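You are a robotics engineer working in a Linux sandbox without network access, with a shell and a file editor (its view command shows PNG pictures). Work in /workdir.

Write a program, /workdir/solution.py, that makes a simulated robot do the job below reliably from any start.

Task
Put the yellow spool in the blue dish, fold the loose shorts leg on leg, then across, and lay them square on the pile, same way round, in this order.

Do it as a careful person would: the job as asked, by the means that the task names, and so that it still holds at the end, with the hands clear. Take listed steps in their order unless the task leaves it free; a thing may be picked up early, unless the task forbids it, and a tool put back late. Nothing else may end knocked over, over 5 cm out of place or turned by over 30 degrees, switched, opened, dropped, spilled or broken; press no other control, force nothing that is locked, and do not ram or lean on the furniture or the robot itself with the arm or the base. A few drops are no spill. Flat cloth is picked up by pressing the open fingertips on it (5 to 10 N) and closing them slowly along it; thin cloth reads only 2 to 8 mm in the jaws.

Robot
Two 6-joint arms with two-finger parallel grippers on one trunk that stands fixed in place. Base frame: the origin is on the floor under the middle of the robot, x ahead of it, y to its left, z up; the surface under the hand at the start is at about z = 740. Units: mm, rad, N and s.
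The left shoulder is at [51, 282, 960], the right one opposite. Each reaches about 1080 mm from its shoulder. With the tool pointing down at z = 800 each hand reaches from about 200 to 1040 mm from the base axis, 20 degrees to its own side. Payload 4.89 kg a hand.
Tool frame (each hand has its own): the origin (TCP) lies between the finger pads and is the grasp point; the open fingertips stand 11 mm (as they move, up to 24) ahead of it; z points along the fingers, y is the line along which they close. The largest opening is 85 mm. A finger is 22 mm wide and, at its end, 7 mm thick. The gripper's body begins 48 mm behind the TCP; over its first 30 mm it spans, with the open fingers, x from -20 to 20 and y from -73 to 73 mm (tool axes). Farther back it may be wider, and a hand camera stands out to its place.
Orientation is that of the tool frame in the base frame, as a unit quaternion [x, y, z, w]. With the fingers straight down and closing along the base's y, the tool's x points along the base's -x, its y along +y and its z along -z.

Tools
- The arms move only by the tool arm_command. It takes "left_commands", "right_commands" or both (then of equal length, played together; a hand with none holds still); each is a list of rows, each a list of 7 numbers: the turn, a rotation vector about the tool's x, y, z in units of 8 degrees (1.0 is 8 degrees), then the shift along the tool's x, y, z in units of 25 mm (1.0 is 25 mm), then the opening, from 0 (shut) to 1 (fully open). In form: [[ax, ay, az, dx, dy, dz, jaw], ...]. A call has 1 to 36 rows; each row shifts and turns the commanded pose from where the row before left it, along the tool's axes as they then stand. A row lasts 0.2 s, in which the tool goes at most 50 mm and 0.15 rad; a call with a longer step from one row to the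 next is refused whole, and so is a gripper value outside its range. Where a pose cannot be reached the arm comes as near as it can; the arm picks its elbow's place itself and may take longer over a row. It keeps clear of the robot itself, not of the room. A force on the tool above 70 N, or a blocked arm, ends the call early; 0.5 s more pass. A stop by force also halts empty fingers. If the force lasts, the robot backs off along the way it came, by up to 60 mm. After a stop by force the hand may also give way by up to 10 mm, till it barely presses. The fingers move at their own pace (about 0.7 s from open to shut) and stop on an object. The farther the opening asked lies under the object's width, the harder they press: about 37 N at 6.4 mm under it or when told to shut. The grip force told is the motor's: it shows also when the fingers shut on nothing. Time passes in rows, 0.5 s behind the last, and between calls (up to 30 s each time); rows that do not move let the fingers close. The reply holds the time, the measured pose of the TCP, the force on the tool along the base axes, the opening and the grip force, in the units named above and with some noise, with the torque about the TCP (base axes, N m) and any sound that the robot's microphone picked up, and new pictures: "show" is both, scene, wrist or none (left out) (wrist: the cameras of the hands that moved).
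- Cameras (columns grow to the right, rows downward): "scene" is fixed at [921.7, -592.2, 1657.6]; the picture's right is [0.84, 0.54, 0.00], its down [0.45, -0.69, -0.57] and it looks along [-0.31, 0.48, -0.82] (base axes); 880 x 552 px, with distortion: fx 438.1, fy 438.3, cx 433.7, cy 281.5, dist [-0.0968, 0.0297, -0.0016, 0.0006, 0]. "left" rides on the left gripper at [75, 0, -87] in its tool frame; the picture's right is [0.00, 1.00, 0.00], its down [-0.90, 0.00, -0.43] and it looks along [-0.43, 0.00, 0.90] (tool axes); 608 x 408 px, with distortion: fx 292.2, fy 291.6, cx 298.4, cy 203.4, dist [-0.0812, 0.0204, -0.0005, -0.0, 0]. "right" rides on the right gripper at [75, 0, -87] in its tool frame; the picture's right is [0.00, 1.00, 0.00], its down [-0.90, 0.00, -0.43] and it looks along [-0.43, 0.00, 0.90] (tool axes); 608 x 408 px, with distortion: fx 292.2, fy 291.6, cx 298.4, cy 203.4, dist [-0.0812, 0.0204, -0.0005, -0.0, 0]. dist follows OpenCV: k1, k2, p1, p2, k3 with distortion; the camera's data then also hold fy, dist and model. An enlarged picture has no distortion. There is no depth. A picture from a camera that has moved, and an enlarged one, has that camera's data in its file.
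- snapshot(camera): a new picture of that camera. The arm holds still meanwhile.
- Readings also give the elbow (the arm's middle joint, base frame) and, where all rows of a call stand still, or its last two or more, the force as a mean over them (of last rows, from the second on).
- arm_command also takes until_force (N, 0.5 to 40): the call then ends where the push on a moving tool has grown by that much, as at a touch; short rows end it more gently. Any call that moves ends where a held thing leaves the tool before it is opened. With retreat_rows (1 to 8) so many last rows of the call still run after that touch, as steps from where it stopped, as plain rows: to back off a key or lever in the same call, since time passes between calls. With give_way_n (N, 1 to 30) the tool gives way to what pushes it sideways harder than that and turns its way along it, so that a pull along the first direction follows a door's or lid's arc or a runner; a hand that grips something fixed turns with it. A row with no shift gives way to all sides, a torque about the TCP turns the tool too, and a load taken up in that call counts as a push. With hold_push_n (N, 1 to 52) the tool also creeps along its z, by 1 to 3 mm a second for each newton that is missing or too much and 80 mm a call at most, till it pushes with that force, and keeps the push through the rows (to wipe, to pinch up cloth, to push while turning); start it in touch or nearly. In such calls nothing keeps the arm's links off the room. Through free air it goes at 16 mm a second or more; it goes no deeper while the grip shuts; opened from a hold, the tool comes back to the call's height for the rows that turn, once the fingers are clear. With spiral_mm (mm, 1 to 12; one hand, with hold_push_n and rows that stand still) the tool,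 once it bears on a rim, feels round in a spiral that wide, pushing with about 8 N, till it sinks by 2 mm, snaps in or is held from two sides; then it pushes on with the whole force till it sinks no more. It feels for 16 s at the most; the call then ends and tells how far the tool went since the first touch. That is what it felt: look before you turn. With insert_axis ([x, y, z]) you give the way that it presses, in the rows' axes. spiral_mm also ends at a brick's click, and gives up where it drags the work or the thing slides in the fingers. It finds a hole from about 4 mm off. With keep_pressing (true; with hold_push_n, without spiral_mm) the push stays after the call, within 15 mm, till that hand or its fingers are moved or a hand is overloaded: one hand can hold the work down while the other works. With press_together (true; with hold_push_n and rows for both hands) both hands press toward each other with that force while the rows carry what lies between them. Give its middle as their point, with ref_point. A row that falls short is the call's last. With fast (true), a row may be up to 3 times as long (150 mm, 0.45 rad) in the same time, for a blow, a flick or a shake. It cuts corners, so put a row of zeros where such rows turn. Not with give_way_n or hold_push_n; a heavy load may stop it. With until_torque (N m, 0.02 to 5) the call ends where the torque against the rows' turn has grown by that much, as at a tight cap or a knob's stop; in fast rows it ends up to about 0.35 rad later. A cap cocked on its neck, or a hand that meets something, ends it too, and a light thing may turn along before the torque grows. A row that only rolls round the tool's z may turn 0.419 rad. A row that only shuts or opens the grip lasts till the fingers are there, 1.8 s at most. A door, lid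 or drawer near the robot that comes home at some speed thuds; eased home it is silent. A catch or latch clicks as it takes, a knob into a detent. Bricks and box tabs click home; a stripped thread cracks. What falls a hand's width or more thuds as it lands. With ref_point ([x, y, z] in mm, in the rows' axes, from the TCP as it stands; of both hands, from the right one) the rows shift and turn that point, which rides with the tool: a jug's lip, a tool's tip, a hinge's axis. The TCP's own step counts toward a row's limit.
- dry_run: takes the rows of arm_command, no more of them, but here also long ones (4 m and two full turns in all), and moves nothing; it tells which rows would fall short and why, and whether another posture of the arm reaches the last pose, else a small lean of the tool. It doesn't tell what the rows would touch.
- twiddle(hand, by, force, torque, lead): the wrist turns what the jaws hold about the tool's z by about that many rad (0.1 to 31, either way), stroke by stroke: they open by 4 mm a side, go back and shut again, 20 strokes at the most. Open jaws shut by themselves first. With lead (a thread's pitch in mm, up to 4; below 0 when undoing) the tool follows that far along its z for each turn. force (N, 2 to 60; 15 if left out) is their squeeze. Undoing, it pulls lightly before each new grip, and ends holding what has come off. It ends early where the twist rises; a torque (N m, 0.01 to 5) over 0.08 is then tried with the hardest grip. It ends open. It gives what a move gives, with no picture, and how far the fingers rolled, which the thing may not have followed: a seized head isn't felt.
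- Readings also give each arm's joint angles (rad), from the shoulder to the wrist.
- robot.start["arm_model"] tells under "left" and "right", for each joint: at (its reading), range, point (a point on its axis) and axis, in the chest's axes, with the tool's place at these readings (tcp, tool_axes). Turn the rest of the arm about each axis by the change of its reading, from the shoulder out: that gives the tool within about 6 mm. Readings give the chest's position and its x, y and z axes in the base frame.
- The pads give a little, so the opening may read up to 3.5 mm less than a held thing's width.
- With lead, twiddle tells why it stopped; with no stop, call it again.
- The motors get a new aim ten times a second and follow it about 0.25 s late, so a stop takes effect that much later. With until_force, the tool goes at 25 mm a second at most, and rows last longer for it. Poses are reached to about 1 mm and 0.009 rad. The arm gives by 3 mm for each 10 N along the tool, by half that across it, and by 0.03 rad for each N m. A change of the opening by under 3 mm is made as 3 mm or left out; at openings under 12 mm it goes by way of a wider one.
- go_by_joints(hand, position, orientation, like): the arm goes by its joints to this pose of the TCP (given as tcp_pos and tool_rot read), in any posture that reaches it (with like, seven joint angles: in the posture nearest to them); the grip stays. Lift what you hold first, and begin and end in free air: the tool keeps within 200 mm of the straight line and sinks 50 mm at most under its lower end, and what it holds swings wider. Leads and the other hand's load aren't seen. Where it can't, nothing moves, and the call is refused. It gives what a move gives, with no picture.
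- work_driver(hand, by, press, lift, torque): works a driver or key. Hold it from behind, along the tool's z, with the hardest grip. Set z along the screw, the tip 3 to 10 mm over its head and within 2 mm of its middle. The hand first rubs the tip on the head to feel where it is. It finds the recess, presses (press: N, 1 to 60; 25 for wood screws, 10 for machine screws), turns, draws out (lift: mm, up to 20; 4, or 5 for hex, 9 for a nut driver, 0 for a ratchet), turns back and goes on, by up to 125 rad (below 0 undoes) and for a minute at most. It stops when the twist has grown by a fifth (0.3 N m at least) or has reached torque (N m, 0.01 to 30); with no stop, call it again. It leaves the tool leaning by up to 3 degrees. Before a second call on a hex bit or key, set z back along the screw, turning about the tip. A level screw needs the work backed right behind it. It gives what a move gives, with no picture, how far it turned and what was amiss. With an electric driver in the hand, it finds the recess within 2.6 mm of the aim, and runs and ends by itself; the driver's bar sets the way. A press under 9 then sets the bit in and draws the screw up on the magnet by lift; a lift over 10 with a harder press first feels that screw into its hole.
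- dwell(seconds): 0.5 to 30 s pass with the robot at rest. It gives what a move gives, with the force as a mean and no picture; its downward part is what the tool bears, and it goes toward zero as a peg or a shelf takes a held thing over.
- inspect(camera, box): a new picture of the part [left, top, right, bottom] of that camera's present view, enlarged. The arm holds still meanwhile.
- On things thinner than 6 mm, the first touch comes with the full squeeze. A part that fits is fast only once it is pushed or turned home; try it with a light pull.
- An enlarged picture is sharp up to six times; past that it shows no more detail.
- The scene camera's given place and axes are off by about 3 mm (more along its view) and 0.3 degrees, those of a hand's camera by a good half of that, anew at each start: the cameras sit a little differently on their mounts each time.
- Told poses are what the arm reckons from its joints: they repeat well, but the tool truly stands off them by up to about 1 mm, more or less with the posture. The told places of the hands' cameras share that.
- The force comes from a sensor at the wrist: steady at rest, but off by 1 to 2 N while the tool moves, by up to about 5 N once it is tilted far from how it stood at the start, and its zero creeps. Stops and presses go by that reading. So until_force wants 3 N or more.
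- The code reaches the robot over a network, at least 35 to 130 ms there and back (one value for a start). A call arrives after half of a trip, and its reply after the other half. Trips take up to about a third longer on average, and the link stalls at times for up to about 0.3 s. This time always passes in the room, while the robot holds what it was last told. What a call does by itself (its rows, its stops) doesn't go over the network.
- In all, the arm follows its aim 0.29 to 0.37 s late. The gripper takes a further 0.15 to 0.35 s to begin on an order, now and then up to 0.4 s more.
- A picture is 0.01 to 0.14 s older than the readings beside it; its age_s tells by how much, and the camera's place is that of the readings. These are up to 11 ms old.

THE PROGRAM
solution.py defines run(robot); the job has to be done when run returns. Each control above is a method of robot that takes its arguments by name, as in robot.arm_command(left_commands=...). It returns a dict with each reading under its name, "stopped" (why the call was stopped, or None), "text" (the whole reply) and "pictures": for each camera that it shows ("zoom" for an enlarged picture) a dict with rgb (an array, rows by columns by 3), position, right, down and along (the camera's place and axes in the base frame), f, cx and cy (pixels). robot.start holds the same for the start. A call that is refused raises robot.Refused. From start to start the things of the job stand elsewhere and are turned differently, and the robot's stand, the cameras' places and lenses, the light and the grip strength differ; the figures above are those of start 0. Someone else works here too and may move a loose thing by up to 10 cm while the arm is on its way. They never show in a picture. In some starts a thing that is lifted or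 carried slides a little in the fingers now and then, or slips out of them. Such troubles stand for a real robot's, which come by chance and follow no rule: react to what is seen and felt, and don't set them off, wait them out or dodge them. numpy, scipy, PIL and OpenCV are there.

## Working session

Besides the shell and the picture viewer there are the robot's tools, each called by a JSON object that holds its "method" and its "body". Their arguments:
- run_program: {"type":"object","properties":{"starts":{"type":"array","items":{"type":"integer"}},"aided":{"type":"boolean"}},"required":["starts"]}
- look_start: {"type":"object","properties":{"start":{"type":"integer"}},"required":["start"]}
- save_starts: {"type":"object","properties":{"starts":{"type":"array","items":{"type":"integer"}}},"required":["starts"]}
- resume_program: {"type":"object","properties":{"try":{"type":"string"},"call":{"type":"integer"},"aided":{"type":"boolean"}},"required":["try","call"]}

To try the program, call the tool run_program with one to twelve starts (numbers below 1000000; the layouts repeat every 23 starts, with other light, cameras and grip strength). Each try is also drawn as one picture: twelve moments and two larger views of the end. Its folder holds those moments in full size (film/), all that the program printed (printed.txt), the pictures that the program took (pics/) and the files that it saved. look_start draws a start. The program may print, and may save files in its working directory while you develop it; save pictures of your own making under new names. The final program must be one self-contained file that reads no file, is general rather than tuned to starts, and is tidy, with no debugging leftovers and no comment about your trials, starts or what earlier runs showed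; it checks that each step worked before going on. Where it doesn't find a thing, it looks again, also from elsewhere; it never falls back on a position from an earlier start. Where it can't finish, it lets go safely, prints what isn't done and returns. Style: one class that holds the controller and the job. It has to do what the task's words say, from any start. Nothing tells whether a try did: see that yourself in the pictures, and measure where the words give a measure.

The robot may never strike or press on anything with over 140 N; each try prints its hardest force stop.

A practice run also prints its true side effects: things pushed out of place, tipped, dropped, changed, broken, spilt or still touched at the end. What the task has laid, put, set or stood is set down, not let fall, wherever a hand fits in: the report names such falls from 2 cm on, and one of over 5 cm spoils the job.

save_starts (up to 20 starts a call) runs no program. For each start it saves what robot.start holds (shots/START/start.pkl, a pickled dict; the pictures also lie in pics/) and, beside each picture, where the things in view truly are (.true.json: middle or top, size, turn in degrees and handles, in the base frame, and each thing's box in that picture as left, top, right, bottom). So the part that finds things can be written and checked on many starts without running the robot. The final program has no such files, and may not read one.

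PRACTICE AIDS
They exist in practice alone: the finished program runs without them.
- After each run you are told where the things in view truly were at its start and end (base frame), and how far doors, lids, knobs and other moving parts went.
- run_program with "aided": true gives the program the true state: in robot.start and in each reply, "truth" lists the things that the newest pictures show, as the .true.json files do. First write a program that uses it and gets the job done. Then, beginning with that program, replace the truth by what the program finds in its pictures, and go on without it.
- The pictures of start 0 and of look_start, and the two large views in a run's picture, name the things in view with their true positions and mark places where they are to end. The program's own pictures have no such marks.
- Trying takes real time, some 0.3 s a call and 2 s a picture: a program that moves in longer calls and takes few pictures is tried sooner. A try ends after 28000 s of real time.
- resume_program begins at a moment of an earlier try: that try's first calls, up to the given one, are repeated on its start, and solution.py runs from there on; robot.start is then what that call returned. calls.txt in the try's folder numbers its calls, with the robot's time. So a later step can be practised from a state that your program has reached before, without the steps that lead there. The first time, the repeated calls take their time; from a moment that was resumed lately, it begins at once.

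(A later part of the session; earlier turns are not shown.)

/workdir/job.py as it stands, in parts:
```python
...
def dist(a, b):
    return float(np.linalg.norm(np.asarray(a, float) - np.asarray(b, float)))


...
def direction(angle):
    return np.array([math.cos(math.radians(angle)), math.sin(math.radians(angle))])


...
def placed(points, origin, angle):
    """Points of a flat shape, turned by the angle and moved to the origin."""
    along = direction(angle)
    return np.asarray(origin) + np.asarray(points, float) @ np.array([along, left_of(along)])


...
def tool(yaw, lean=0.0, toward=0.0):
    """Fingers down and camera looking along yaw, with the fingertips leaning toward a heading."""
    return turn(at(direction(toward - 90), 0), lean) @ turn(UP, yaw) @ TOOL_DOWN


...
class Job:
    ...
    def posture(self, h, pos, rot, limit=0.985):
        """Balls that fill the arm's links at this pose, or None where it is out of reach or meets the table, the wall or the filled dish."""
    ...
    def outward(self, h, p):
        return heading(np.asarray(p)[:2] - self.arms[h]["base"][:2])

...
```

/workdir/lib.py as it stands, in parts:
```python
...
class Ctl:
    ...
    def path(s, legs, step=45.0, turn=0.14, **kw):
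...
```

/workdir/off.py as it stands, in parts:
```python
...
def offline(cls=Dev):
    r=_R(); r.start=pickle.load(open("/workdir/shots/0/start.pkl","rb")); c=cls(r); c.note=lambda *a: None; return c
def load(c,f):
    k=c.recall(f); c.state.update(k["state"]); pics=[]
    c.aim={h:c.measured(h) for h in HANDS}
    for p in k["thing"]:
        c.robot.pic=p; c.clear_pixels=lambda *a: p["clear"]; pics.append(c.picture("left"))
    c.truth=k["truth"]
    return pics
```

View /workdir/v/s.jpg

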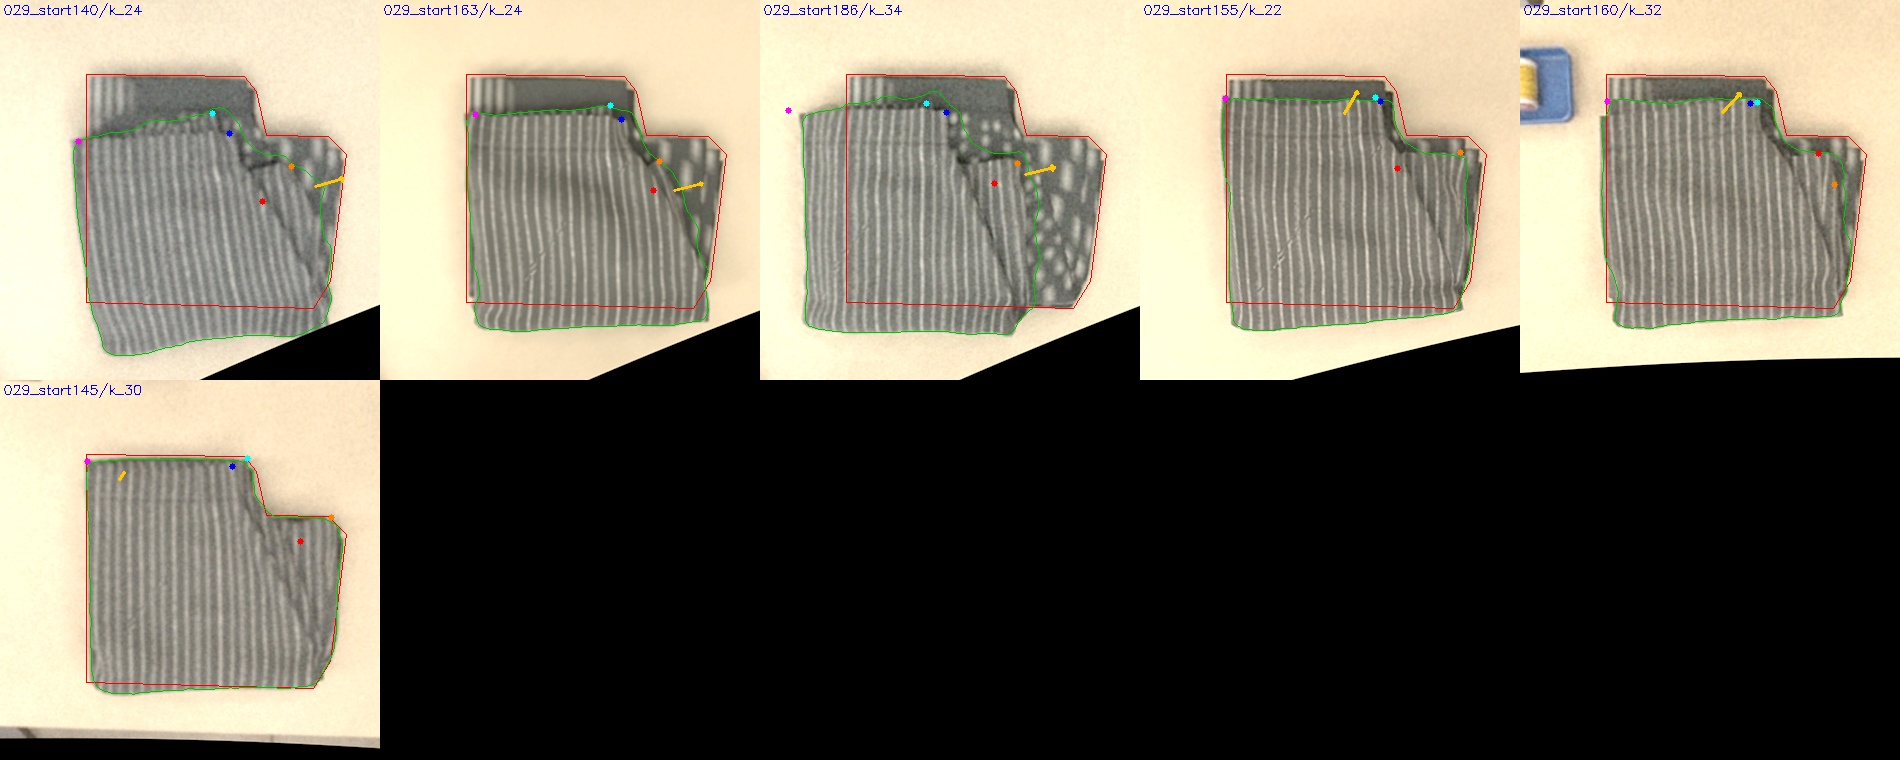

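```bash
cd /workdir; grep -n "def pile_leg(" -A 105 v/job_029b.py; cat v/t.py; cat off.py
```

```text
1104:    def pile_leg(self, tips, yaws, tilts):
1105-        """The cost and poses that put the fingertips at these places, or None. They keep as near as the arms allow to
1106-        the wished tilts: leaning to the pile's right, swung about the vertical, and tipped back over the cloth."""
1107-        right, choices = self.target[1] - 90, []
1108-        changes = sorted(itertools.product(range(-40, 57, 8), (0, -14, 14, -28, 28, -42)), key=lambda change: math.hypot(*change))
1109-        for h in HANDS:
1110-            (lean, swing, back), found = tilts[h], []
1111-            for more, tipped in changes:
1112-                rot = turn(at(direction(right), 0), back + tipped) @ turn(UP, swing) @ tool(right + yaws[h], lean + more, right)
1113-                balls = self.posture(h, tips[h] - 20 * rot[:, 2], rot, 0.991)
1114-                if balls is not None:
1115-                    found.append(((more ** 2 + tipped ** 2) / 256, (tips[h] - 20 * rot[:, 2], rot), [balls]))
1116-                if len(found) == 45:
1117-                    break
1118-            choices.append(found)
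1119-        return next(self.pairs(*choices), None)
1120-
1121-    def pile_legs(self, ends, yaws, leans, backs, slant):
1122-        """The cost and legs that lay the hanging bundle on the pile, far edge first, with the fingertips ending at these
1123-        places. With a slant the far left corner lands first and the right hand last, which spares the left arm's reach."""
1124-        way, cost, legs = direction(self.target[1] + slant), (slant / 22) ** 2, []
1125-        first = placed((FOLDED_LENGTH, 0), *self.target) @ way
1126-        for line, clearance in [(first, 45)] + [(line, 0) for line in np.linspace(first, min(end @ way for end in ends.values()), 7)]:
1127-            tips, tilts = {}, {}
1128-            for h, most in zip(HANDS, (28, 15)):
1129-                hang = max(line - ends[h] @ way, 0.0)
1130-                free = min(1.0, hang / 120)
1131-                tips[h] = at(ends[h] + hang * way, TABLE_TOP + PILE_HEIGHT + 17 * (1 - free) + hang + clearance)
1132-                tilts[h] = leans[h] + min(slant, most) * free, slant * free, backs[h] * (1 - free)
1133-            found = self.pile_leg(tips, yaws, tilts)
1134-            if found is None:
1135-                return math.inf, []
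1136-            cost, legs = cost + found[0] / 8, legs + [{"step": 30, **found[1]}]
1137-        return cost, legs
1138-
1139-    def pile_plan(self, spots, angle, ends):
1140-        """The grips at these spots of a bundle that lies at this angle, the legs that carry it and those that lay it; or None."""
1141-        best, ahead, right = (math.inf, None), at(direction(self.target[1]), 0), at(direction(self.target[1] - 90), 0)
1142-        for yaws in ({"left": 0, "right": 0}, {"left": 0, "right": 180}):
1143-            tips = {h: at(ends[h], TABLE_TOP + PILE_HEIGHT + 17) for h in HANDS}
1144-            landing = self.pile_leg(tips, yaws, {"left": (20, 0, 20), "right": (-12, 0, 20)})
1145-            if landing is None:
1146-                continue
1147-            leans = {h: np.clip(math.degrees(math.asin(rot[:, 2] @ right)), -26, 32) for h, (_, rot) in landing[1].items()}
1148-            backs = {h: min(heading((-rot[2, 2], rot[:, 2] @ ahead)), 20) for h, (_, rot) in landing[1].items()}
1149-            grips = {h: self.pose_on_cloth(spots[h], angle - 90 + yaws[h], leans[h], angle - 90, 8) for h in HANDS}
1150-            lift = [{"step": 40, **{h: (p + at(run * direction(angle), rise), rot) for h, (p, rot) in grips.items()}} for run, rise in ((60, 115), (130, 315))]
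1151-            for slant in range(0, self.most_slant + 1, 3):
1152-                if (slant / 22) ** 2 > best[0]:
1153-                    break
1154-                cost, legs = self.pile_legs(ends, yaws, leans, backs, slant)
1155-                if cost < best[0] and self.feasible(lift + legs, grips):
1156-                    best = cost, (grips, lift + legs[:1] + [{"rows": 3}], legs[1:])
1157-                    self.chosen = round(cost, 1), slant, yaws["right"], [(round(leans[h]), round(backs[h])) for h in HANDS], [[round(math.degrees(math.acos(-leg[h][1][2, 2]))) for leg in legs] for h in HANDS]  #DEV
1158-            if best[1]:
1159-                break
1160-        return best[1]
1161-
1162-    def lay_on_pile(self, cloth, origin, angle):
1163-        """Takes the bundle by both ends of its cross fold, lets it hang and lays it on the pile.
1164-        Where the left hand can't quite reach its place, the right one draws the fold the rest of the way."""
1165-        self.measure_pile()
1166-        spots = {}
1167-        for h, across in zip(HANDS, (-20, -240)):
1168-            line = placed([(u, across) for u in np.arange(-60, 100, 1.0)], origin, angle)
1169-            spots[h] = line[sample(cloth, line)][0] + 26 * direction(angle)
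1170-        ends = {h: placed((along, local(spots[h], origin, angle)[1] - 4), *self.target) for h, along in zip(HANDS, (35, 28))}
1171-        leftward, nearer = direction(self.target[1] + 90), unit(self.arms["left"]["base"][:2] - self.target[0])
1172-        for short in range(0, 91, 5):
1173-            offset = short * unit(nearer + self.sideways * leftward)
1174-            plan = self.pile_plan(spots, angle, {h: end + offset for h, end in ends.items()})
1175-            if plan:
1176-                break
1177-        else:
1178-            return False
1179-        grips, carry, down = plan
1180-        self.note("pile plan", np.round(placed(offset, (0, 0), -self.target[1])), self.chosen, self.target, ends)  #DEV
1181-        self.pinch(grips, 75)
1182-        self.move(*carry)
1183-        self.snap("carried", "scene")  #DEV
1184-        self.expect_cloth(HANDS)
1185-        self.stage = ON_PILE
1186-        self.move(*down)
1187-        p, rot = self.aim["left"]
1188-        ways = [[{"left": (None, None, (self.gap("left") + 25) / FULL_GAP)}, {"step": 20, "left": (p - 40 * rot[:, 2] + at(ahead / 4 * direction(angle), 5),)},
1189-                 {"left": (p - 40 * rot[:, 2] + at(150 * leftward + ahead * direction(angle), 70),)}, {"left": self.rest_pose("left")}] for ahead in (0, 40, 80)]
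1190-        self.move(*next((legs for legs in ways if self.feasible(legs)), ways[1]))
1191-        if self.drag: self.move({"step": 8, "right": (self.pos("right") - at(offset @ leftward * leftward, 0),)})
1192-        self.release(["right"], self.gap("right") + 25)
1193-        return True
1194-
1195-    def overhangs(self, cloth):
1196-        """How far the shorts stick out past the pile's four sides; below zero where they fall short."""
1197-        own, pile = (local(GRID[mask], *self.target) for mask in (cloth, self.pile))
1198-        return np.r_[pile.min(0) - own.min(0), own.max(0) - pile.max(0)]
1199-
1200-    def pull_plan(self, origin, angle):
1201-        """The handle, its heading and the shift that best slide shorts from this place onto the pile's, or None if none helps.
1202-        Under a pull with some lever the cloth moves along the pull and turns by the lever over the square of its mean radius."""
1203-        middle = placed(FOLDED_MIDDLE, origin, angle)
1204-        wish = np.r_[placed(FOLDED_MIDDLE, *self.target) - middle, 150 * math.radians(wrap(self.target[1] - angle))]
1205-        least, best = np.linalg.norm(wish) - 4, None
1206-        for handle, facing in HANDLES:
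1207-            handle = placed(handle, origin, angle)
1208-            lever = left_of(handle - middle)
1209-            for way in angle + facing + np.arange(-50, 51, 10):
import sys; sys.path.insert(0,"/workdir")
from off import *
class F(Dev):
    def move(self,*legs,**o):
        if not self.feasible(legs): print("   INFEASIBLE move", sys._getframe(1).f_code.co_name, sys._getframe(2).f_code.co_name, [{h:(np.round(v[0]) if v and v[0] is not None else None) for h,v in l.items() if h in HANDS} for l in legs])
        for h,t in self.tracks(legs).items():
            worst=(99,)
            for p,rot,_ in t:
                b=self.posture(h,p,rot,2)
                if b is None: continue
                q=np.abs(local(b[:,:2],*self.dish)); d=np.linalg.norm(np.c_[np.maximum(q-(55,45),0),np.maximum(b[:,2]-762,0)],axis=1)
                d=np.minimum(d,np.linalg.norm(np.c_[np.maximum(q-(35,35),0),np.maximum(b[:,2]-780,0)],axis=1))-LINK_RADII
                worst=min(worst,(round(d.min()),int(d.argmin())//7,np.round(p).tolist()))
            if worst[0]<25: print("   DISH",h,worst,sys._getframe(1).f_code.co_name)
        for h,t in self.tracks(legs).items(): self.aim[h]=t[-1][:2]; self.jaw[h]=t[-1][2]
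    def expect_cloth(self,h): pass
    show=keep=peek=snap=lambda *a,**k: None
    def gap(self,h): return 10
    def stretch(self,m): return m-50
    def take_tail(self,h,way): self.pinch_corner(h,[(self.pos(OTHER[h])[:2]-450*way,way)])
    def lay(self,end,angle,*a): self.last=(end,angle); return super().lay(end,angle,*a)
    def look_at_shorts(self,h): self.up(); return None, self.zipped
    def up(self): self.travel({x:self.view_pose(x,(650,SIDE[x]*200+100),660) for x in HANDS})
    def measure_pile(self): self.travel({"left":self.rest_pose("left"),"right":self.view_pose("right",GRID[self.pile].mean(0),500)})
L=json.load(open("/workdir/v/layouts.json")); mode=sys.argv[1]
for n in (sys.argv[2:] or L):
    l=L[n]; c=offline(F); c.aside_cost=float(os.environ.get('X',110)); t=time.time(); A=l["angle"]; c.target=(placed((-1,14),l["origin"],A),A); c.pile=filled(placed(FOLDED,*c.target)); c.dish=(np.array(l["dish"]),l["dish_yaw"])
    far=l["table"][1][0] if l["table"] else round((l["dish"][0]+258)/50)*50+4
    c.table=np.array([[far-758,-950],[far,l["table"][1][1] if l["table"] else 648.]]); c.wall=far-15; c.mark_obstacles(); c.dish_filled=True; c.shorts_at=np.array([far-400,250.])
    print(n,c.table.tolist()); c.note=lambda *a: print("    ",*a) if a[0] not in ("trail","lay","bridge") and (mode!="pile" or a[0]=="pile plan") else None
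    m=filled(c.shorts_at+np.array([110*direction(a) for a in range(0,360,30)]))
    try:
      if mode=="all":
        c.shake_out(m); c.up(); c.shorts_at=np.array([far-400,250.]); c.shake_out(m); e,a=c.last; c.up()
        m=filled(placed([(0,-310),(400,-178),(400,178),(0,310)],e,a))
        print("     hems", c.lay_by_hems(m,placed([(0,-310),(460,300)],e,a))); e,a=c.last; c.up(); m=filled(placed([(0,-310),(400,-178),(400,178),(0,310)],e,a))
        assert c.lay_by_waist(m,placed([(400,-178),(400,178)],e,a)); e,a=c.last; o=e+15*direction(a); a+=180; c.up()
        c.zipped=filled(placed(np.vstack([OUTER_SEAM,OUTER_SEAM[::-1]*(1,-1)]),o,a))
        assert c.fold_leg_on_leg(filled(placed(SPREAD,o,a)),o,a); c.up(); a=195; o=c.shorts_at-placed((230,120),(0,0),a)
      else: a=195; o=np.array([far-758+480,300.])
      c.up(); assert c.fold_across(filled(placed(HALVED,o,a)),o,a); c.up(); o=c.shorts_at+(-130,145)
      assert c.lay_on_pile(filled(placed(FOLDED,o,0)),o,0); c.measure_pile()
    except (RuntimeError,AssertionError,TypeError) as e: print("   ERR",repr(e),e.__traceback__.tb_lineno)
    print("  t",round(time.time()-t,1))
from dev import *
import glob
class _R:
    def snapshot(self, camera): return {"pictures": {camera: self.pic}}
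def offline(cls=Dev):
    r=_R(); r.start=pickle.load(open("/workdir/shots/0/start.pkl","rb")); c=cls(r); c.note=lambda *a: None; return c
def load(c,f):
    k=c.recall(f); c.state.update(k["state"]); pics=[]
    c.aim={h:c.measured(h) for h in HANDS}
    for p in k["thing"]:
        c.robot.pic=p; c.clear_pixels=lambda *a: p["clear"]; pics.append(c.picture("left"))
    c.truth=k["truth"]
    return pics
```

```bash
cd /workdir; python3 zoom.py v/a.jpg 330 480 2>&1 | head -5; cat zoom.py; python3 - <<'E'
import cv2,glob,numpy as np
ims=[cv2.imread(glob.glob(f"runs/035_start{s}/p_*carried_scene.jpg")[0]) for s in (209,201,218,206)]
cv2.imwrite("v/a.jpg",np.vstack([np.hstack(ims[:2]),np.hstack(ims[2:])]))
E
```

```text
Traceback (most recent call last):
  File "/workdir/zoom.py", line 17, in <module>
    n=max(1,1920//px); ims+=[np.zeros_like(ims[0])]*(-len(ims)%min(n,len(ims)))
                                           ~~~^^^
IndexError: list index out of range
import sys; sys.path.insert(0,"/workdir")
from off import *
c=offline(); ims=[]; out,half,px=sys.argv[1],float(sys.argv[2]),int(sys.argv[3])
for f in sys.argv[4:]:
    f,*ctr=f.split("@"); pics=load(c,glob.glob(f)[0]); mid=np.array([float(x) for x in ctr[0].split(",")]) if ctr else np.r_[c.shorts_at,746]
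    g=np.linspace(half,-half,px); P=np.dstack([*np.meshgrid(mid[0]+g,mid[1]+g,indexing="ij"),np.full((px,px),mid[2])])
    im=np.zeros((px,px,3),np.float32); best=np.full((px,px),np.inf)
    for p in pics:
        u,v,d=(a.astype(np.float32) for a in project(p,P)); cost=np.hypot(1.5*np.linalg.norm(P[...,:2]-p["position"][:2],axis=2),p["position"][2]-740)
        use=(cv2.remap(p["clear"].astype(np.uint8),u,v,0)>0)&(cost<best); wood=np.median((p["rgb"]/np.maximum(p["tint"],1e-3)).reshape(-1,3),axis=0)
        im[use]=(cv2.remap(p["rgb"].astype(np.float32),u,v,cv2.INTER_CUBIC)/wood)[use]; best[use]=cost[use]
    im=np.ascontiguousarray((np.clip(im*[1.0,.92,.8],0,1)**0.7*255).astype(np.uint8)[...,::-1]); t=c.true_cloth()
    if t and "own_corners" in t:
        for q,col in zip(t["own_corners"]+[t["neck"]],[(0,0,255),(0,128,255),(255,255,0),(255,0,0),(255,0,255)]):
            o=(half-(np.array(q[:2])-mid[:2]))/(2*half)*px; cv2.circle(im,(int(o[1]),int(o[0])),3,col,-1); cv2.putText(im,str(int(q[2]-740)),(int(o[1])+4,int(o[0])),0,0.45,col,1)
    cv2.putText(im,f[5:-4],(3,14),0,0.45,(255,0,0),1); ims.append(im)
n=max(1,1920//px); ims+=[np.zeros_like(ims[0])]*(-len(ims)%min(n,len(ims)))
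cv2.imwrite(out,np.vstack([np.hstack(ims[i:i+n]) for i in range(0,len(ims),n)]))
```

View /workdir/v/a.jpg

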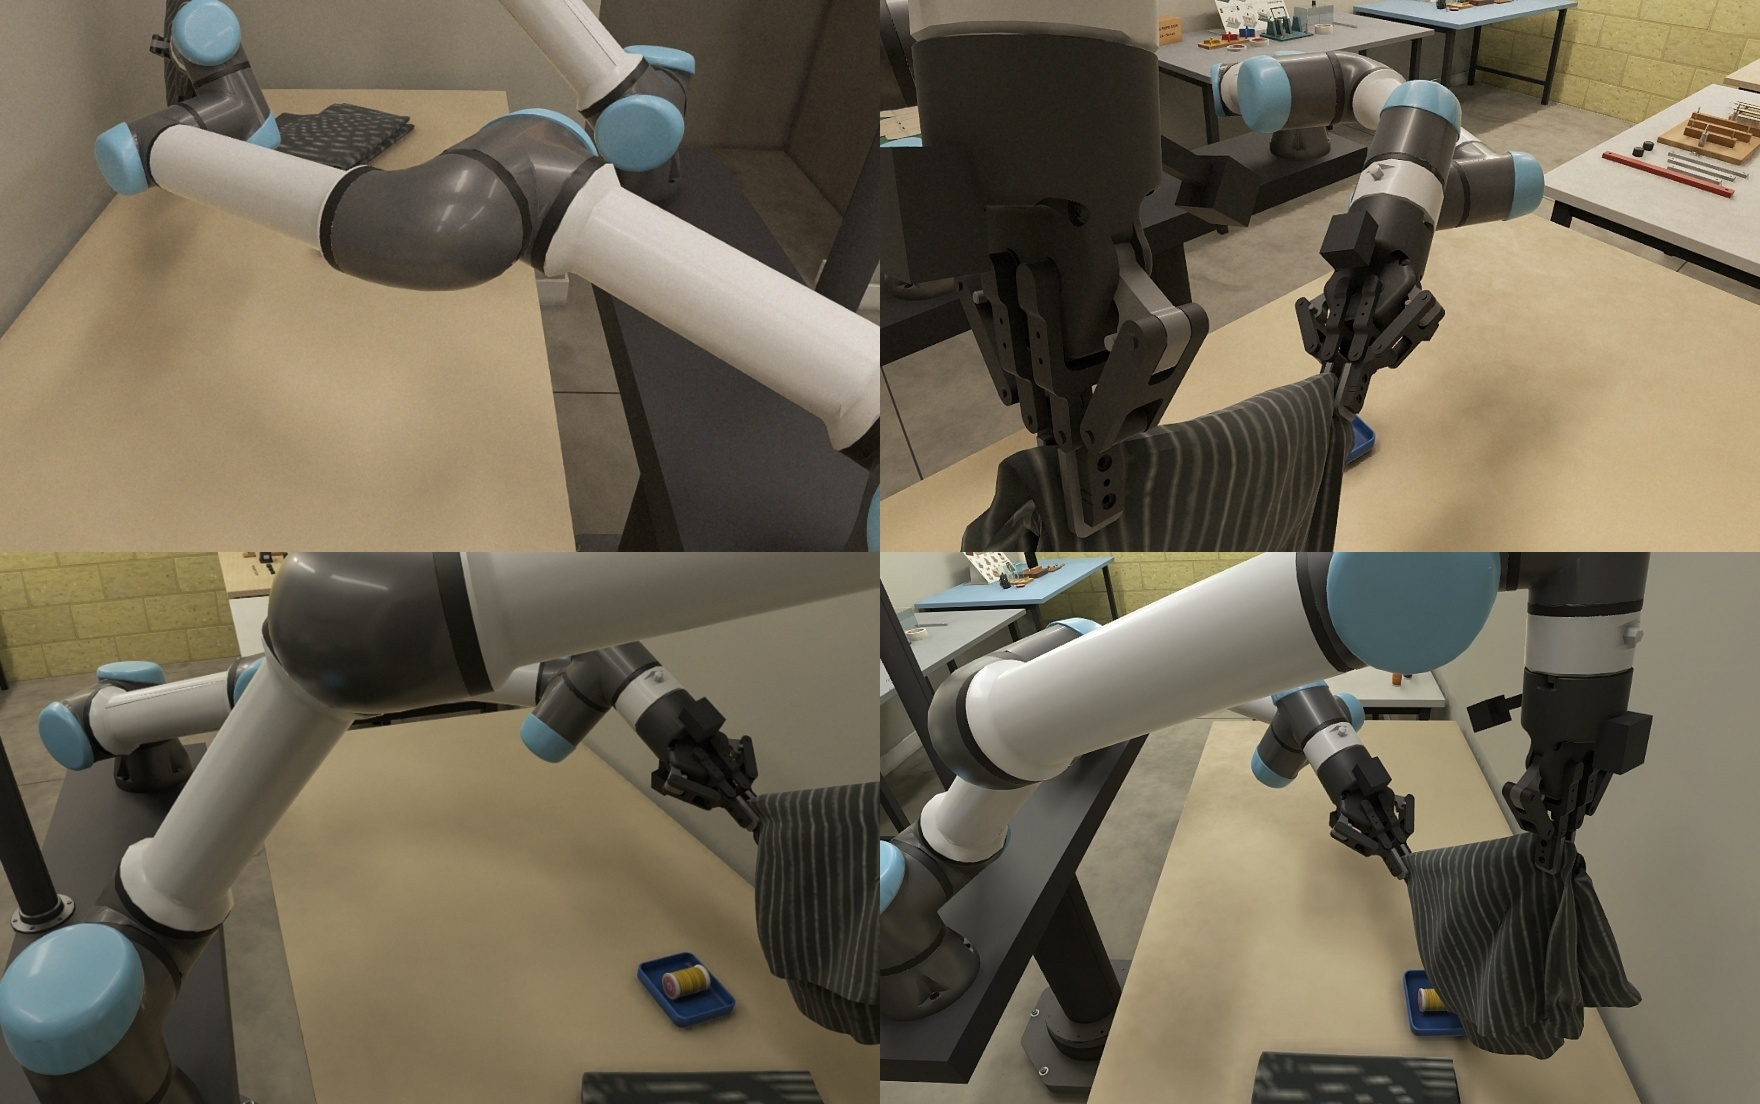

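```bash
cd /workdir; cat > v/t5.py <<'E'
import sys; sys.path.insert(0,"/workdir")
from off import *
c=offline(); a=c.arms["left"]; print({k:a[k] for k in ("base","offset","upper","fore","wrist","hand")})
L=json.load(open("/workdir/v/layouts.json"))
def reachable(tip,lim=0.991):
    out=c.outward("left",tip); f=[]
    for lean in range(0,86,5):
        for d in range(-40,41,10):
            rot=tool(out+d,lean,out+d)
            if c.posture("left",tip-20*rot[:,2],rot,lim) is not None: f.append((lean,d))
    return f
for z in (790,900,960,1020):
    for r in range(1150,900,-5):
        f=reachable(at(a["base"][:2]+r*direction(-45),z))
        if f: print(z,r,f); break
for n,l in L.items():
    A=l["angle"]; T=(placed((-1,14),l["origin"],A),A); end=placed((31,-22),*T); res=None
    for slant in range(0,60,2):
        way=direction(A+slant); hang=(placed((264,0),*T)-end)@way
        if all(reachable(at(end+hang*way,772+hang+cl)) for cl in (0,45)): res=slant; break
    print(n,np.round(T[0]),round(A),"end dist",round(dist(end,a["base"][:2])),"radial",round(c.outward("left",end)-A),"slant",res, "end ok",reachable(at(end,789))[:1], l["dish"])
E
python3 v/t5.py; python3 -c "
import pickle;m=pickle.load(open('/workdir/shots/0/start.pkl','rb'))['arm_model']['left']
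for k,v in m.items(): print(k,v)"
```

```text
{'base': array([ 59.9, 420.1, 960.1]), 'offset': -134.03204, 'upper': np.float64(425.04012654450406), 'fore': np.float64(391.96972942284197), 'wrist': np.float64(100.06728671573646), 'hand': 242.03123}
790 1085 [(55, 0), (60, -10), (60, 0)]
900 1095 [(60, -10), (60, 0), (65, -10), (65, 0), (70, -10), (70, 0)]
960 1100 [(65, 0), (70, 0)]
1020 1095 [(65, 0), (70, -10), (70, 0), (75, -10), (75, 0), (80, 0)]
0 [ 440. -474.] 6 end dist 1002 radial -72 slant 2 end ok [(20, 0)] [848.0, -370.0]
1 [ 283. -410.] 8 end dist 886 radial -81 slant 0 end ok [(0, -40)] [698.0, -320.0]
2 [ 579. -510.] -23 end dist 1104 radial -38 slant 58 end ok [] [535.0, -300.0]
3 [ 279. -398.] 12 end dist 871 radial -85 slant 0 end ok [(0, -40)] [698.0, -320.0]
4 [ 537. -422.] 16 end dist 997 radial -75 slant 0 end ok [(20, -20)] [848.0, -270.0]
5 [ 405. -430.] 7 end dist 947 radial -73 slant 0 end ok [(10, -40)] [798.0, -420.0]
6 [ 421. -485.] -6 end dist 1008 radial -61 slant 14 end ok [(25, -20)] [798.0, -420.0]
7 [ 456. -570.] -1 end dist 1098 radial -66 slant 30 end ok [] [898.0, -620.0]
8 [ 506. -387.] 5 end dist 955 radial -65 slant 0 end ok [(10, -20)] [588.0, -161.0]
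9 [ 488. -336.] -1 end dist 903 radial -59 slant 0 end ok [(0, -40)] [898.0, -320.0]
10 [ 323. -627.] 9 end dist 1104 radial -83 slant 16 end ok [] [748.0, -570.0]
11 [ 540. -456.] -21 end dist 1037 radial -40 slant 38 end ok [(30, 0)] [748.0, -370.0]
12 [ 278. -371.] -1 end dist 850 radial -72 slant 0 end ok [(0, -40)] [698.0, -370.0]
13 [ 425. -342.] 7 end dist 876 radial -70 slant 0 end ok [(0, -40)] [848.0, -370.0]
14 [ 513. -455.] -8 end dist 1022 radial -54 slant 24 end ok [(30, -30)] [848.0, -370.0]
15 [ 346. -459.] -10 end dist 959 radial -61 slant 0 end ok [(10, -10)] [698.0, -420.0]
16 [ 452. -224.] -7 end dist 791 radial -51 slant 0 end ok [(0, -40)] [848.0, -270.0]
17 [ 696. -387.] -14 end dist 1066 radial -38 slant 46 end ok [(45, -20)] [731.0, -117.0]
18 [ 270. -449.] 12 end dist 917 radial -86 slant 0 end ok [(5, -40)] [698.0, -470.0]
19 [ 466. -442.] -5 end dist 988 radial -59 slant 10 end ok [(20, -30)] [798.0, -370.0]
20 [ 513. -226.] -19 end dist 828 radial -36 slant 0 end ok [(0, -40)] [848.0, -270.0]
21 [ 308. -367.] 5 end dist 854 radial -76 slant 0 end ok [(0, -40)] [698.0, -370.0]
22 [ 583. -514.] -2 end dist 1106 radial -58 slant 40 end ok [] [848.0, -420.0]
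at [0.06318, 0.18745, 0.0, 1.67447, 1.86227, 1.57062, 0.06301]
range [[-2.96706, 2.96706], [-1.65806, 1.95477], [0.0, 0.0], [0.03491, 2.86234], [-1.15192, 4.76475], [-2.96706, 2.96706], [-3.05433, 3.05433]]
point [[60.0, 420.0, 0.0], [51.3, 282.3, 0.0], [51.3, 282.3, 0.0], [138.6, 408.0, 417.6], [513.3, 384.3, 305.0], [505.3, 257.5, 305.0], [605.2, 251.2, 205.1]]
axis [[0.0, 0.0, -1.0], [0.0632, 0.998, 0.0], [0.0, 0.0, 0.0], [0.0632, 0.998, 0.0], [-0.0632, -0.998, 0.0], [0.998, -0.0632, 0.0004], [-0.0003, 0.0002, 1.0]]
slides [False, False, False, False, False, False, False]
tcp [605.2, 251.2, 63.0]
tool_axes [[-1.0, 0.0003, -0.0003], [0.0003, 1.0, -0.0002], [0.0003, -0.0002, -1.0]]
```

```bash
cd /workdir; for s in 232 255 195; do echo == $s; grep -B3 -A3 "70 N" runs/035_start$s/log.txt | cut -c1-215 | grep -v "^--" | head -36; done; grep -B3 -A2 "70 N" runs/029_start186/log.txt | cut -c1-215
```

```text
== 232
[ 1664  183.5] edges [('seam', np.float64(0.78), [[799.0, 237.0], [385.0, 404.0]])]
[ 1668  187.8]  cmd 13  L[398, 388, 834] g45.6 F[-0.7, 0.4, 0.7] R[340, -190, 834] g46.4 F[0.0, -0.6, 0.8] miss 3  
[ 1674  189.1]  cmd 3  L[398, 389, 764] g46.0 F[-0.4, 1.3, 0.3] R[340, -189, 764] g46.4 F[1.0, -0.6, 0.6] miss 4  
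[ 1698  191.7]  cmd 8 {'hold_push_n': 8.0} L[397, 380, 764] g9.2 F[-0.4, 1.3, 0.6] R[341, -180, 764] g5.2 F[0.5, 0.1, 1.4] miss 4 stopped in row 8 (right hand): the force on the tool passed its limit at 70 N (the re
[ 1708  192.8]  cmd 2  L[396, 380, 794] g9.2 F[-0.4, 0.7, -0.6] R[341, -180, 794] g5.2 F[0.9, -0.2, 0.8] miss 1  
[ 1740  196.2]  cmd 13 {'fast': True} L[924, 333, 1250] g7.9 F[-0.9, -0.5, -0.2] R[874, -225, 1251] g5.2 F[0.6, -0.1, -1.4] miss 2  
[ 1763  199.2]  cmd 6 {'until_force': 4} L[929, 390, 1250] g7.9 F[0.2, -3.1, -0.2] R[869, -283, 1251] g5.2 F[0.7, 2.2, -2.1] miss 2  
[ 1834  211.2] edges [('seam', np.float64(0.88), [[799.0, 230.0], [384.0, 402.0]])]
[ 1839  215.0]  cmd 11  L[400, 389, 837] g46.0 F[-1.0, 0.8, -0.3] R[771, -30, 837] g46.0 F[-0.1, -0.5, 0.5] miss 1  
[ 1844  216.3]  cmd 3  L[399, 389, 766] g46.0 F[-0.7, 0.0, -0.6] R[771, -30, 768] g46.4 F[-0.4, -0.2, 3.1] miss 2  
[ 1871  219.0]  cmd 8 {'hold_push_n': 8.0} L[401, 388, 764] g12.4 F[-0.4, 0.1, 2.0] R[769, -28, 769] g18.4 F[0.8, 0.7, 3.4] miss 4 stopped in row 6 (left hand): the force on the tool passed its limit at 70 N (the re
[ 1887  220.8]  cmd 2  L[401, 388, 793] g4.0 F[0.3, -0.4, -0.4] R[769, -28, 798] g4.3 F[-0.5, -0.1, 0.3] miss 1  
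[ 1924  224.1]  cmd 13 {'fast': True} L[924, 331, 1250] g3.6 F[-0.8, -1.1, 0.2] R[875, -222, 1249] g4.3 F[0.6, 0.9, -1.9] miss 1  
[ 1941  226.0]  cmd 7 {'until_force': 4} L[926, 352, 1251] g3.6 F[-0.7, -3.2, -0.7] R[873, -242, 1248] g4.3 F[1.6, 3.1, -1.7] miss 43 stopped in row 4 (right hand): the force on the tool changed by as much as was as
[ 3206  363.9] edges [('seam', np.float64(0.88), [[341.0, -227.0], [780.0, -116.0]])]
[ 3210  368.0]  cmd 13  L[764, -100, 833] g46.0 F[-0.5, 0.7, 0.1] R[354, -210, 836] g46.4 F[-0.5, 0.3, 1.1] miss 3  
[ 3216  369.3]  cmd 3  L[764, -100, 764] g46.0 F[-0.8, 0.6, 2.5] R[354, -211, 766] g46.4 F[0.0, 0.8, 1.0] miss 2  
[ 3241  371.5]  cmd 8 {'hold_push_n': 8.0} L[756, -102, 766] g5.5 F[-1.3, 0.9, 2.7] R[360, -210, 766] g3.1 F[0.7, 0.4, 1.5] miss 5 stopped in row 8 (right hand): the force on the tool passed its limit at 70 N (the r
[ 3254  372.6]  cmd 2  L[756, -102, 795] g5.2 F[-1.5, 0.5, -0.7] R[360, -210, 794] g3.1 F[0.2, 0.5, 0.4] miss 2  
[ 3291  376.0]  cmd 13 {'fast': True} L[919, 259, 1248] g4.8 F[-0.7, -0.8, -0.5] R[882, -150, 1247] g3.1 F[0.2, -0.3, -0.8] miss 3  
[ 3309  377.7]  cmd 14 {'until_force': 4} L[920, 276, 1248] g5.2 F[-1.2, -2.6, -0.6] R[881, -168, 1247] g3.1 F[0.7, 3.3, -1.7] miss 118 stopped in row 3 (right hand): the force on the tool changed by as much as was 
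[ 4271  494.1] edges [('seam', np.float64(0.87), [[782.0, 205.0], [383.0, 424.0]])]
[ 4275  498.0]  cmd 12  L[392, 402, 834] g46.0 F[0.1, 0.9, -0.1] R[353, -209, 835] g46.0 F[0.7, 0.0, 1.2] miss 5  
[ 4279  499.2]  cmd 3  L[392, 403, 764] g46.0 F[-0.7, 0.1, 0.1] R[353, -210, 766] g46.0 F[0.1, -0.3, 1.1] miss 6  
[ 4292  500.9]  cmd 8 {'hold_push_n': 8.0} L[392, 401, 764] g15.1 F[-1.7, -1.1, 4.0] R[353, -205, 766] g27.6 F[1.6, 0.8, 5.5] miss 14 stopped in row 6 (left hand): the force on the tool passed its limit at 70 N (the
[ 4308  502.7]  cmd 2  L[391, 401, 794] g7.9 F[-0.4, 1.0, -0.5] R[353, -205, 795] g4.0 F[0.4, 0.8, -0.7] miss 1  
[ 4341  506.1]  cmd 13 {'fast': True} L[924, 343, 1249] g7.6 F[-0.7, -1.3, -0.1] R[875, -236, 1248] g4.0 F[1.0, 0.4, -1.9] miss 2  
[ 4364  508.9]  cmd 6 {'until_force': 4} L[929, 391, 1249] g7.9 F[-0.6, -4.0, -0.8] R[870, -284, 1248] g4.0 F[2.0, 3.5, -0.9] miss 2  
== 255
[  982  106.0] edges [('seam', np.float64(1.06), [[331.0, -222.0], [782.0, -84.0]])]
[  987  109.9]  cmd 11  L[391, 398, 836] g46.1 F[-0.1, -0.1, 0.5] R[761, -82, 835] g46.1 F[0.0, -0.6, 0.8] miss 4  
[  994  111.2]  cmd 3  L[392, 399, 766] g46.1 F[0.4, -0.4, 0.3] R[761, -82, 765] g46.3 F[0.0, -0.5, 0.9] miss 5  
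[ 1018  113.2]  cmd 8 {'hold_push_n': 8.0} L[394, 397, 764] g5.6 F[2.0, 0.8, 5.3] R[759, -76, 767] g11.6 F[-0.6, -0.5, 2.5] miss 8 stopped in row 7 (left hand): the force on the tool passed its limit at 70 N (the re
[ 1034  114.5]  cmd 2  L[394, 397, 794] g3.2 F[0.0, -0.3, -0.4] R[759, -77, 795] g3.2 F[0.0, -0.6, 0.0] miss 2  
[ 1076  118.0]  cmd 13 {'fast': True} L[927, 342, 1249] g2.8 F[-1.7, -1.3, 0.7] R[878, -234, 1248] g3.2 F[-0.3, 0.8, -1.2] miss 3  
[ 1104  121.0]  cmd 6 {'until_force': 4} L[932, 392, 1249] g2.8 F[-1.4, -3.2, 0.7] R[873, -284, 1248] g3.2 F[-0.3, 2.3, -0.7] miss 2  
== 195
[ 1857  191.0] edges [('seam', np.float64(1.18), [[792.0, 156.0], [385.0, 372.0]]), ('seam', np.float64(0.59), [[340.0, -267.0], [756.0, -36.0]])]
[ 1862  195.6]  cmd 13  L[402, 351, 834] g45.6 F[0.4, -0.5, 0.9] R[358, -257, 836] g45.6 F[0.8, -0.7, 0.4] miss 5  
[ 1868  197.0]  cmd 3  L[404, 351, 763] g45.6 F[0.1, -0.2, 0.3] R[358, -257, 766] g46.0 F[0.2, -0.1, 1.0] miss 6  
[ 1890  199.4]  cmd 8 {'hold_push_n': 8.0} L[403, 342, 764] g5.3 F[0.8, -0.4, 1.3] R[360, -246, 768] g5.3 F[0.5, -0.3, 2.9] miss 5 stopped in row 8 (left hand): the force on the tool passed its limit at 70 N (the re
[ 1903  200.6]  cmd 2  L[402, 342, 794] g4.9 F[0.3, -0.7, 0.0] R[359, -246, 797] g2.7 F[0.2, -0.6, 0.1] miss 1  
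[ 1939  204.1]  cmd 13 {'fast': True} L[927, 318, 1249] g4.9 F[-1.8, -1.4, -1.5] R[877, -260, 1248] g2.7 F[1.0, 0.1, -0.4] miss 2  
[ 1962  206.8]  cmd 6 {'until_force': 4} L[931, 366, 1249] g4.9 F[-1.1, -3.3, -1.2] R[873, -309, 1248] g2.7 F[2.0, 3.4, -0.6] miss 2  
[ 2046  220.2] edges [('seam', np.float64(1.16), [[812.0, 218.0], [371.0, 379.0]])]
[ 2051  224.6]  cmd 13  L[390, 367, 836] g45.6 F[0.2, -0.9, 0.6] R[351, -171, 835] g45.6 F[0.6, -0.6, 0.4] miss 1  
[ 2057  225.9]  cmd 3  L[388, 368, 766] g45.6 F[0.6, -0.5, 0.6] R[352, -171, 766] g46.0 F[0.0, 0.0, 2.8] miss 1  
[ 2083  228.4]  cmd 8 {'hold_push_n': 8.0} L[388, 355, 767] g4.6 F[4.1, 0.9, 3.8] R[352, -157, 768] g4.2 F[-1.3, 1.0, 7.1] miss 3 stopped in row 8 (left hand): the force on the tool passed its limit at 70 N (the rea
[ 2101  230.1]  cmd 2  L[387, 354, 794] g4.6 F[0.5, -0.6, 0.0] R[351, -157, 798] g3.4 F[0.7, 0.3, -0.4] miss 3  
[ 2153  234.4]  cmd 13 {'fast': True} L[926, 284, 1244] g4.6 F[-1.5, -1.7, -1.2] R[879, -228, 1251] g3.4 F[1.0, -0.4, -0.9] miss 7  
[ 2183  237.7]  cmd 9 {'until_force': 4} L[931, 337, 1243] g4.6 F[-1.0, -3.1, -0.7] R[874, -282, 1251] g3.4 F[1.9, 2.4, -0.7] miss 31 stopped in row 7 (right hand): the force on the tool changed by as much as was as
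[ 2763  309.9] edges [('seam', np.float64(1.1), [[797.0, 200.0], [380.0, 372.0]]), ('seam', np.float64(0.68), [[322.0, -228.0], [769.0, -82.0]])]
[ 2767  313.9]  cmd 11  L[398, 356, 838] g46.4 F[0.4, -0.1, 0.0] R[749, -75, 835] g46.4 F[-0.2, -0.4, 0.6] miss 4  
[ 2783  316.2]  cmd 3  L[399, 356, 768] g46.4 F[0.9, -0.3, 0.9] R[749, -76, 766] g46.4 F[0.0, 0.2, 4.2] miss 4  
[ 2807  318.5]  cmd 8 {'hold_push_n': 8.0} L[400, 353, 764] g3.4 F[0.7, 0.0, 1.9] R[746, -73, 768] g8.4 F[-0.6, -0.7, 3.9] miss 6 stopped in row 8 (left hand): the force on the tool passed its limit at 70 N (the rea
[ 2821  319.6]  cmd 2  L[400, 353, 794] g3.4 F[1.0, -0.6, -0.5] R[746, -73, 797] g2.7 F[0.5, -0.4, 0.3] miss 1  
[ 2861  323.1]  cmd 13 {'fast': True} L[926, 302, 1249] g3.4 F[-1.8, -1.8, -2.3] R[879, -244, 1248] g2.7 F[1.2, 0.6, -2.0] miss 2  
[ 2878  325.2]  cmd 7 {'until_force': 4} L[929, 328, 1248] g3.4 F[-1.2, -3.4, -1.2] R[876, -270, 1249] g2.7 F[1.4, 2.5, 0.0] miss 40 stopped in row 4 (left hand): the force on the tool changed by as much as was aske
[ 1988  238.1] edges [('seam', np.float64(0.96), [[802.0, 224.0], [389.0, 428.0]])]
[ 1992  242.2]  cmd 12  L[780, 226, 836] g46.5 F[-0.4, 0.1, 0.6] R[344, -189, 835] g46.0 F[0.9, 0.7, -0.4] miss 3  
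[ 1998  243.6]  cmd 3  L[780, 226, 766] g46.5 F[0.0, -0.2, 0.2] R[344, -189, 766] g46.0 F[0.7, 0.7, 0.0] miss 4  
[ 2032  246.2]  cmd 8 {'hold_push_n': 8.0} L[773, 219, 767] g3.2 F[-1.3, 0.7, 2.8] R[346, -186, 764] g3.2 F[-1.0, -0.1, 2.9] miss 4 stopped in row 8 (right hand): the force on the tool passed its limit at 70 N (the 
[ 2046  247.3]  cmd 2  L[773, 219, 796] g3.2 F[-0.6, 0.5, -0.2] R[346, -186, 794] g3.2 F[0.9, 0.6, -0.7] miss 1  
[ 2099  250.7]  cmd 13 {'fast': True} L[926, 343, 1249] g3.2 F[0.0, 0.8, -3.9] R[873, -235, 1251] g3.2 F[0.0, 1.1, -3.1] miss 2  
```

```bash
cd /workdir; python3 zoom.py v/a.jpg 400 320 runs/035_start232/k_{14,16,18,20,22,24,30,32,34,40}_look.pkl runs/035_start195/k_{16,18,20,22,24,26,32}_look.pkl runs/035_start224/k_{14,22,24,26,28,30,32}_look.pkl
```

```text
(no output)
```

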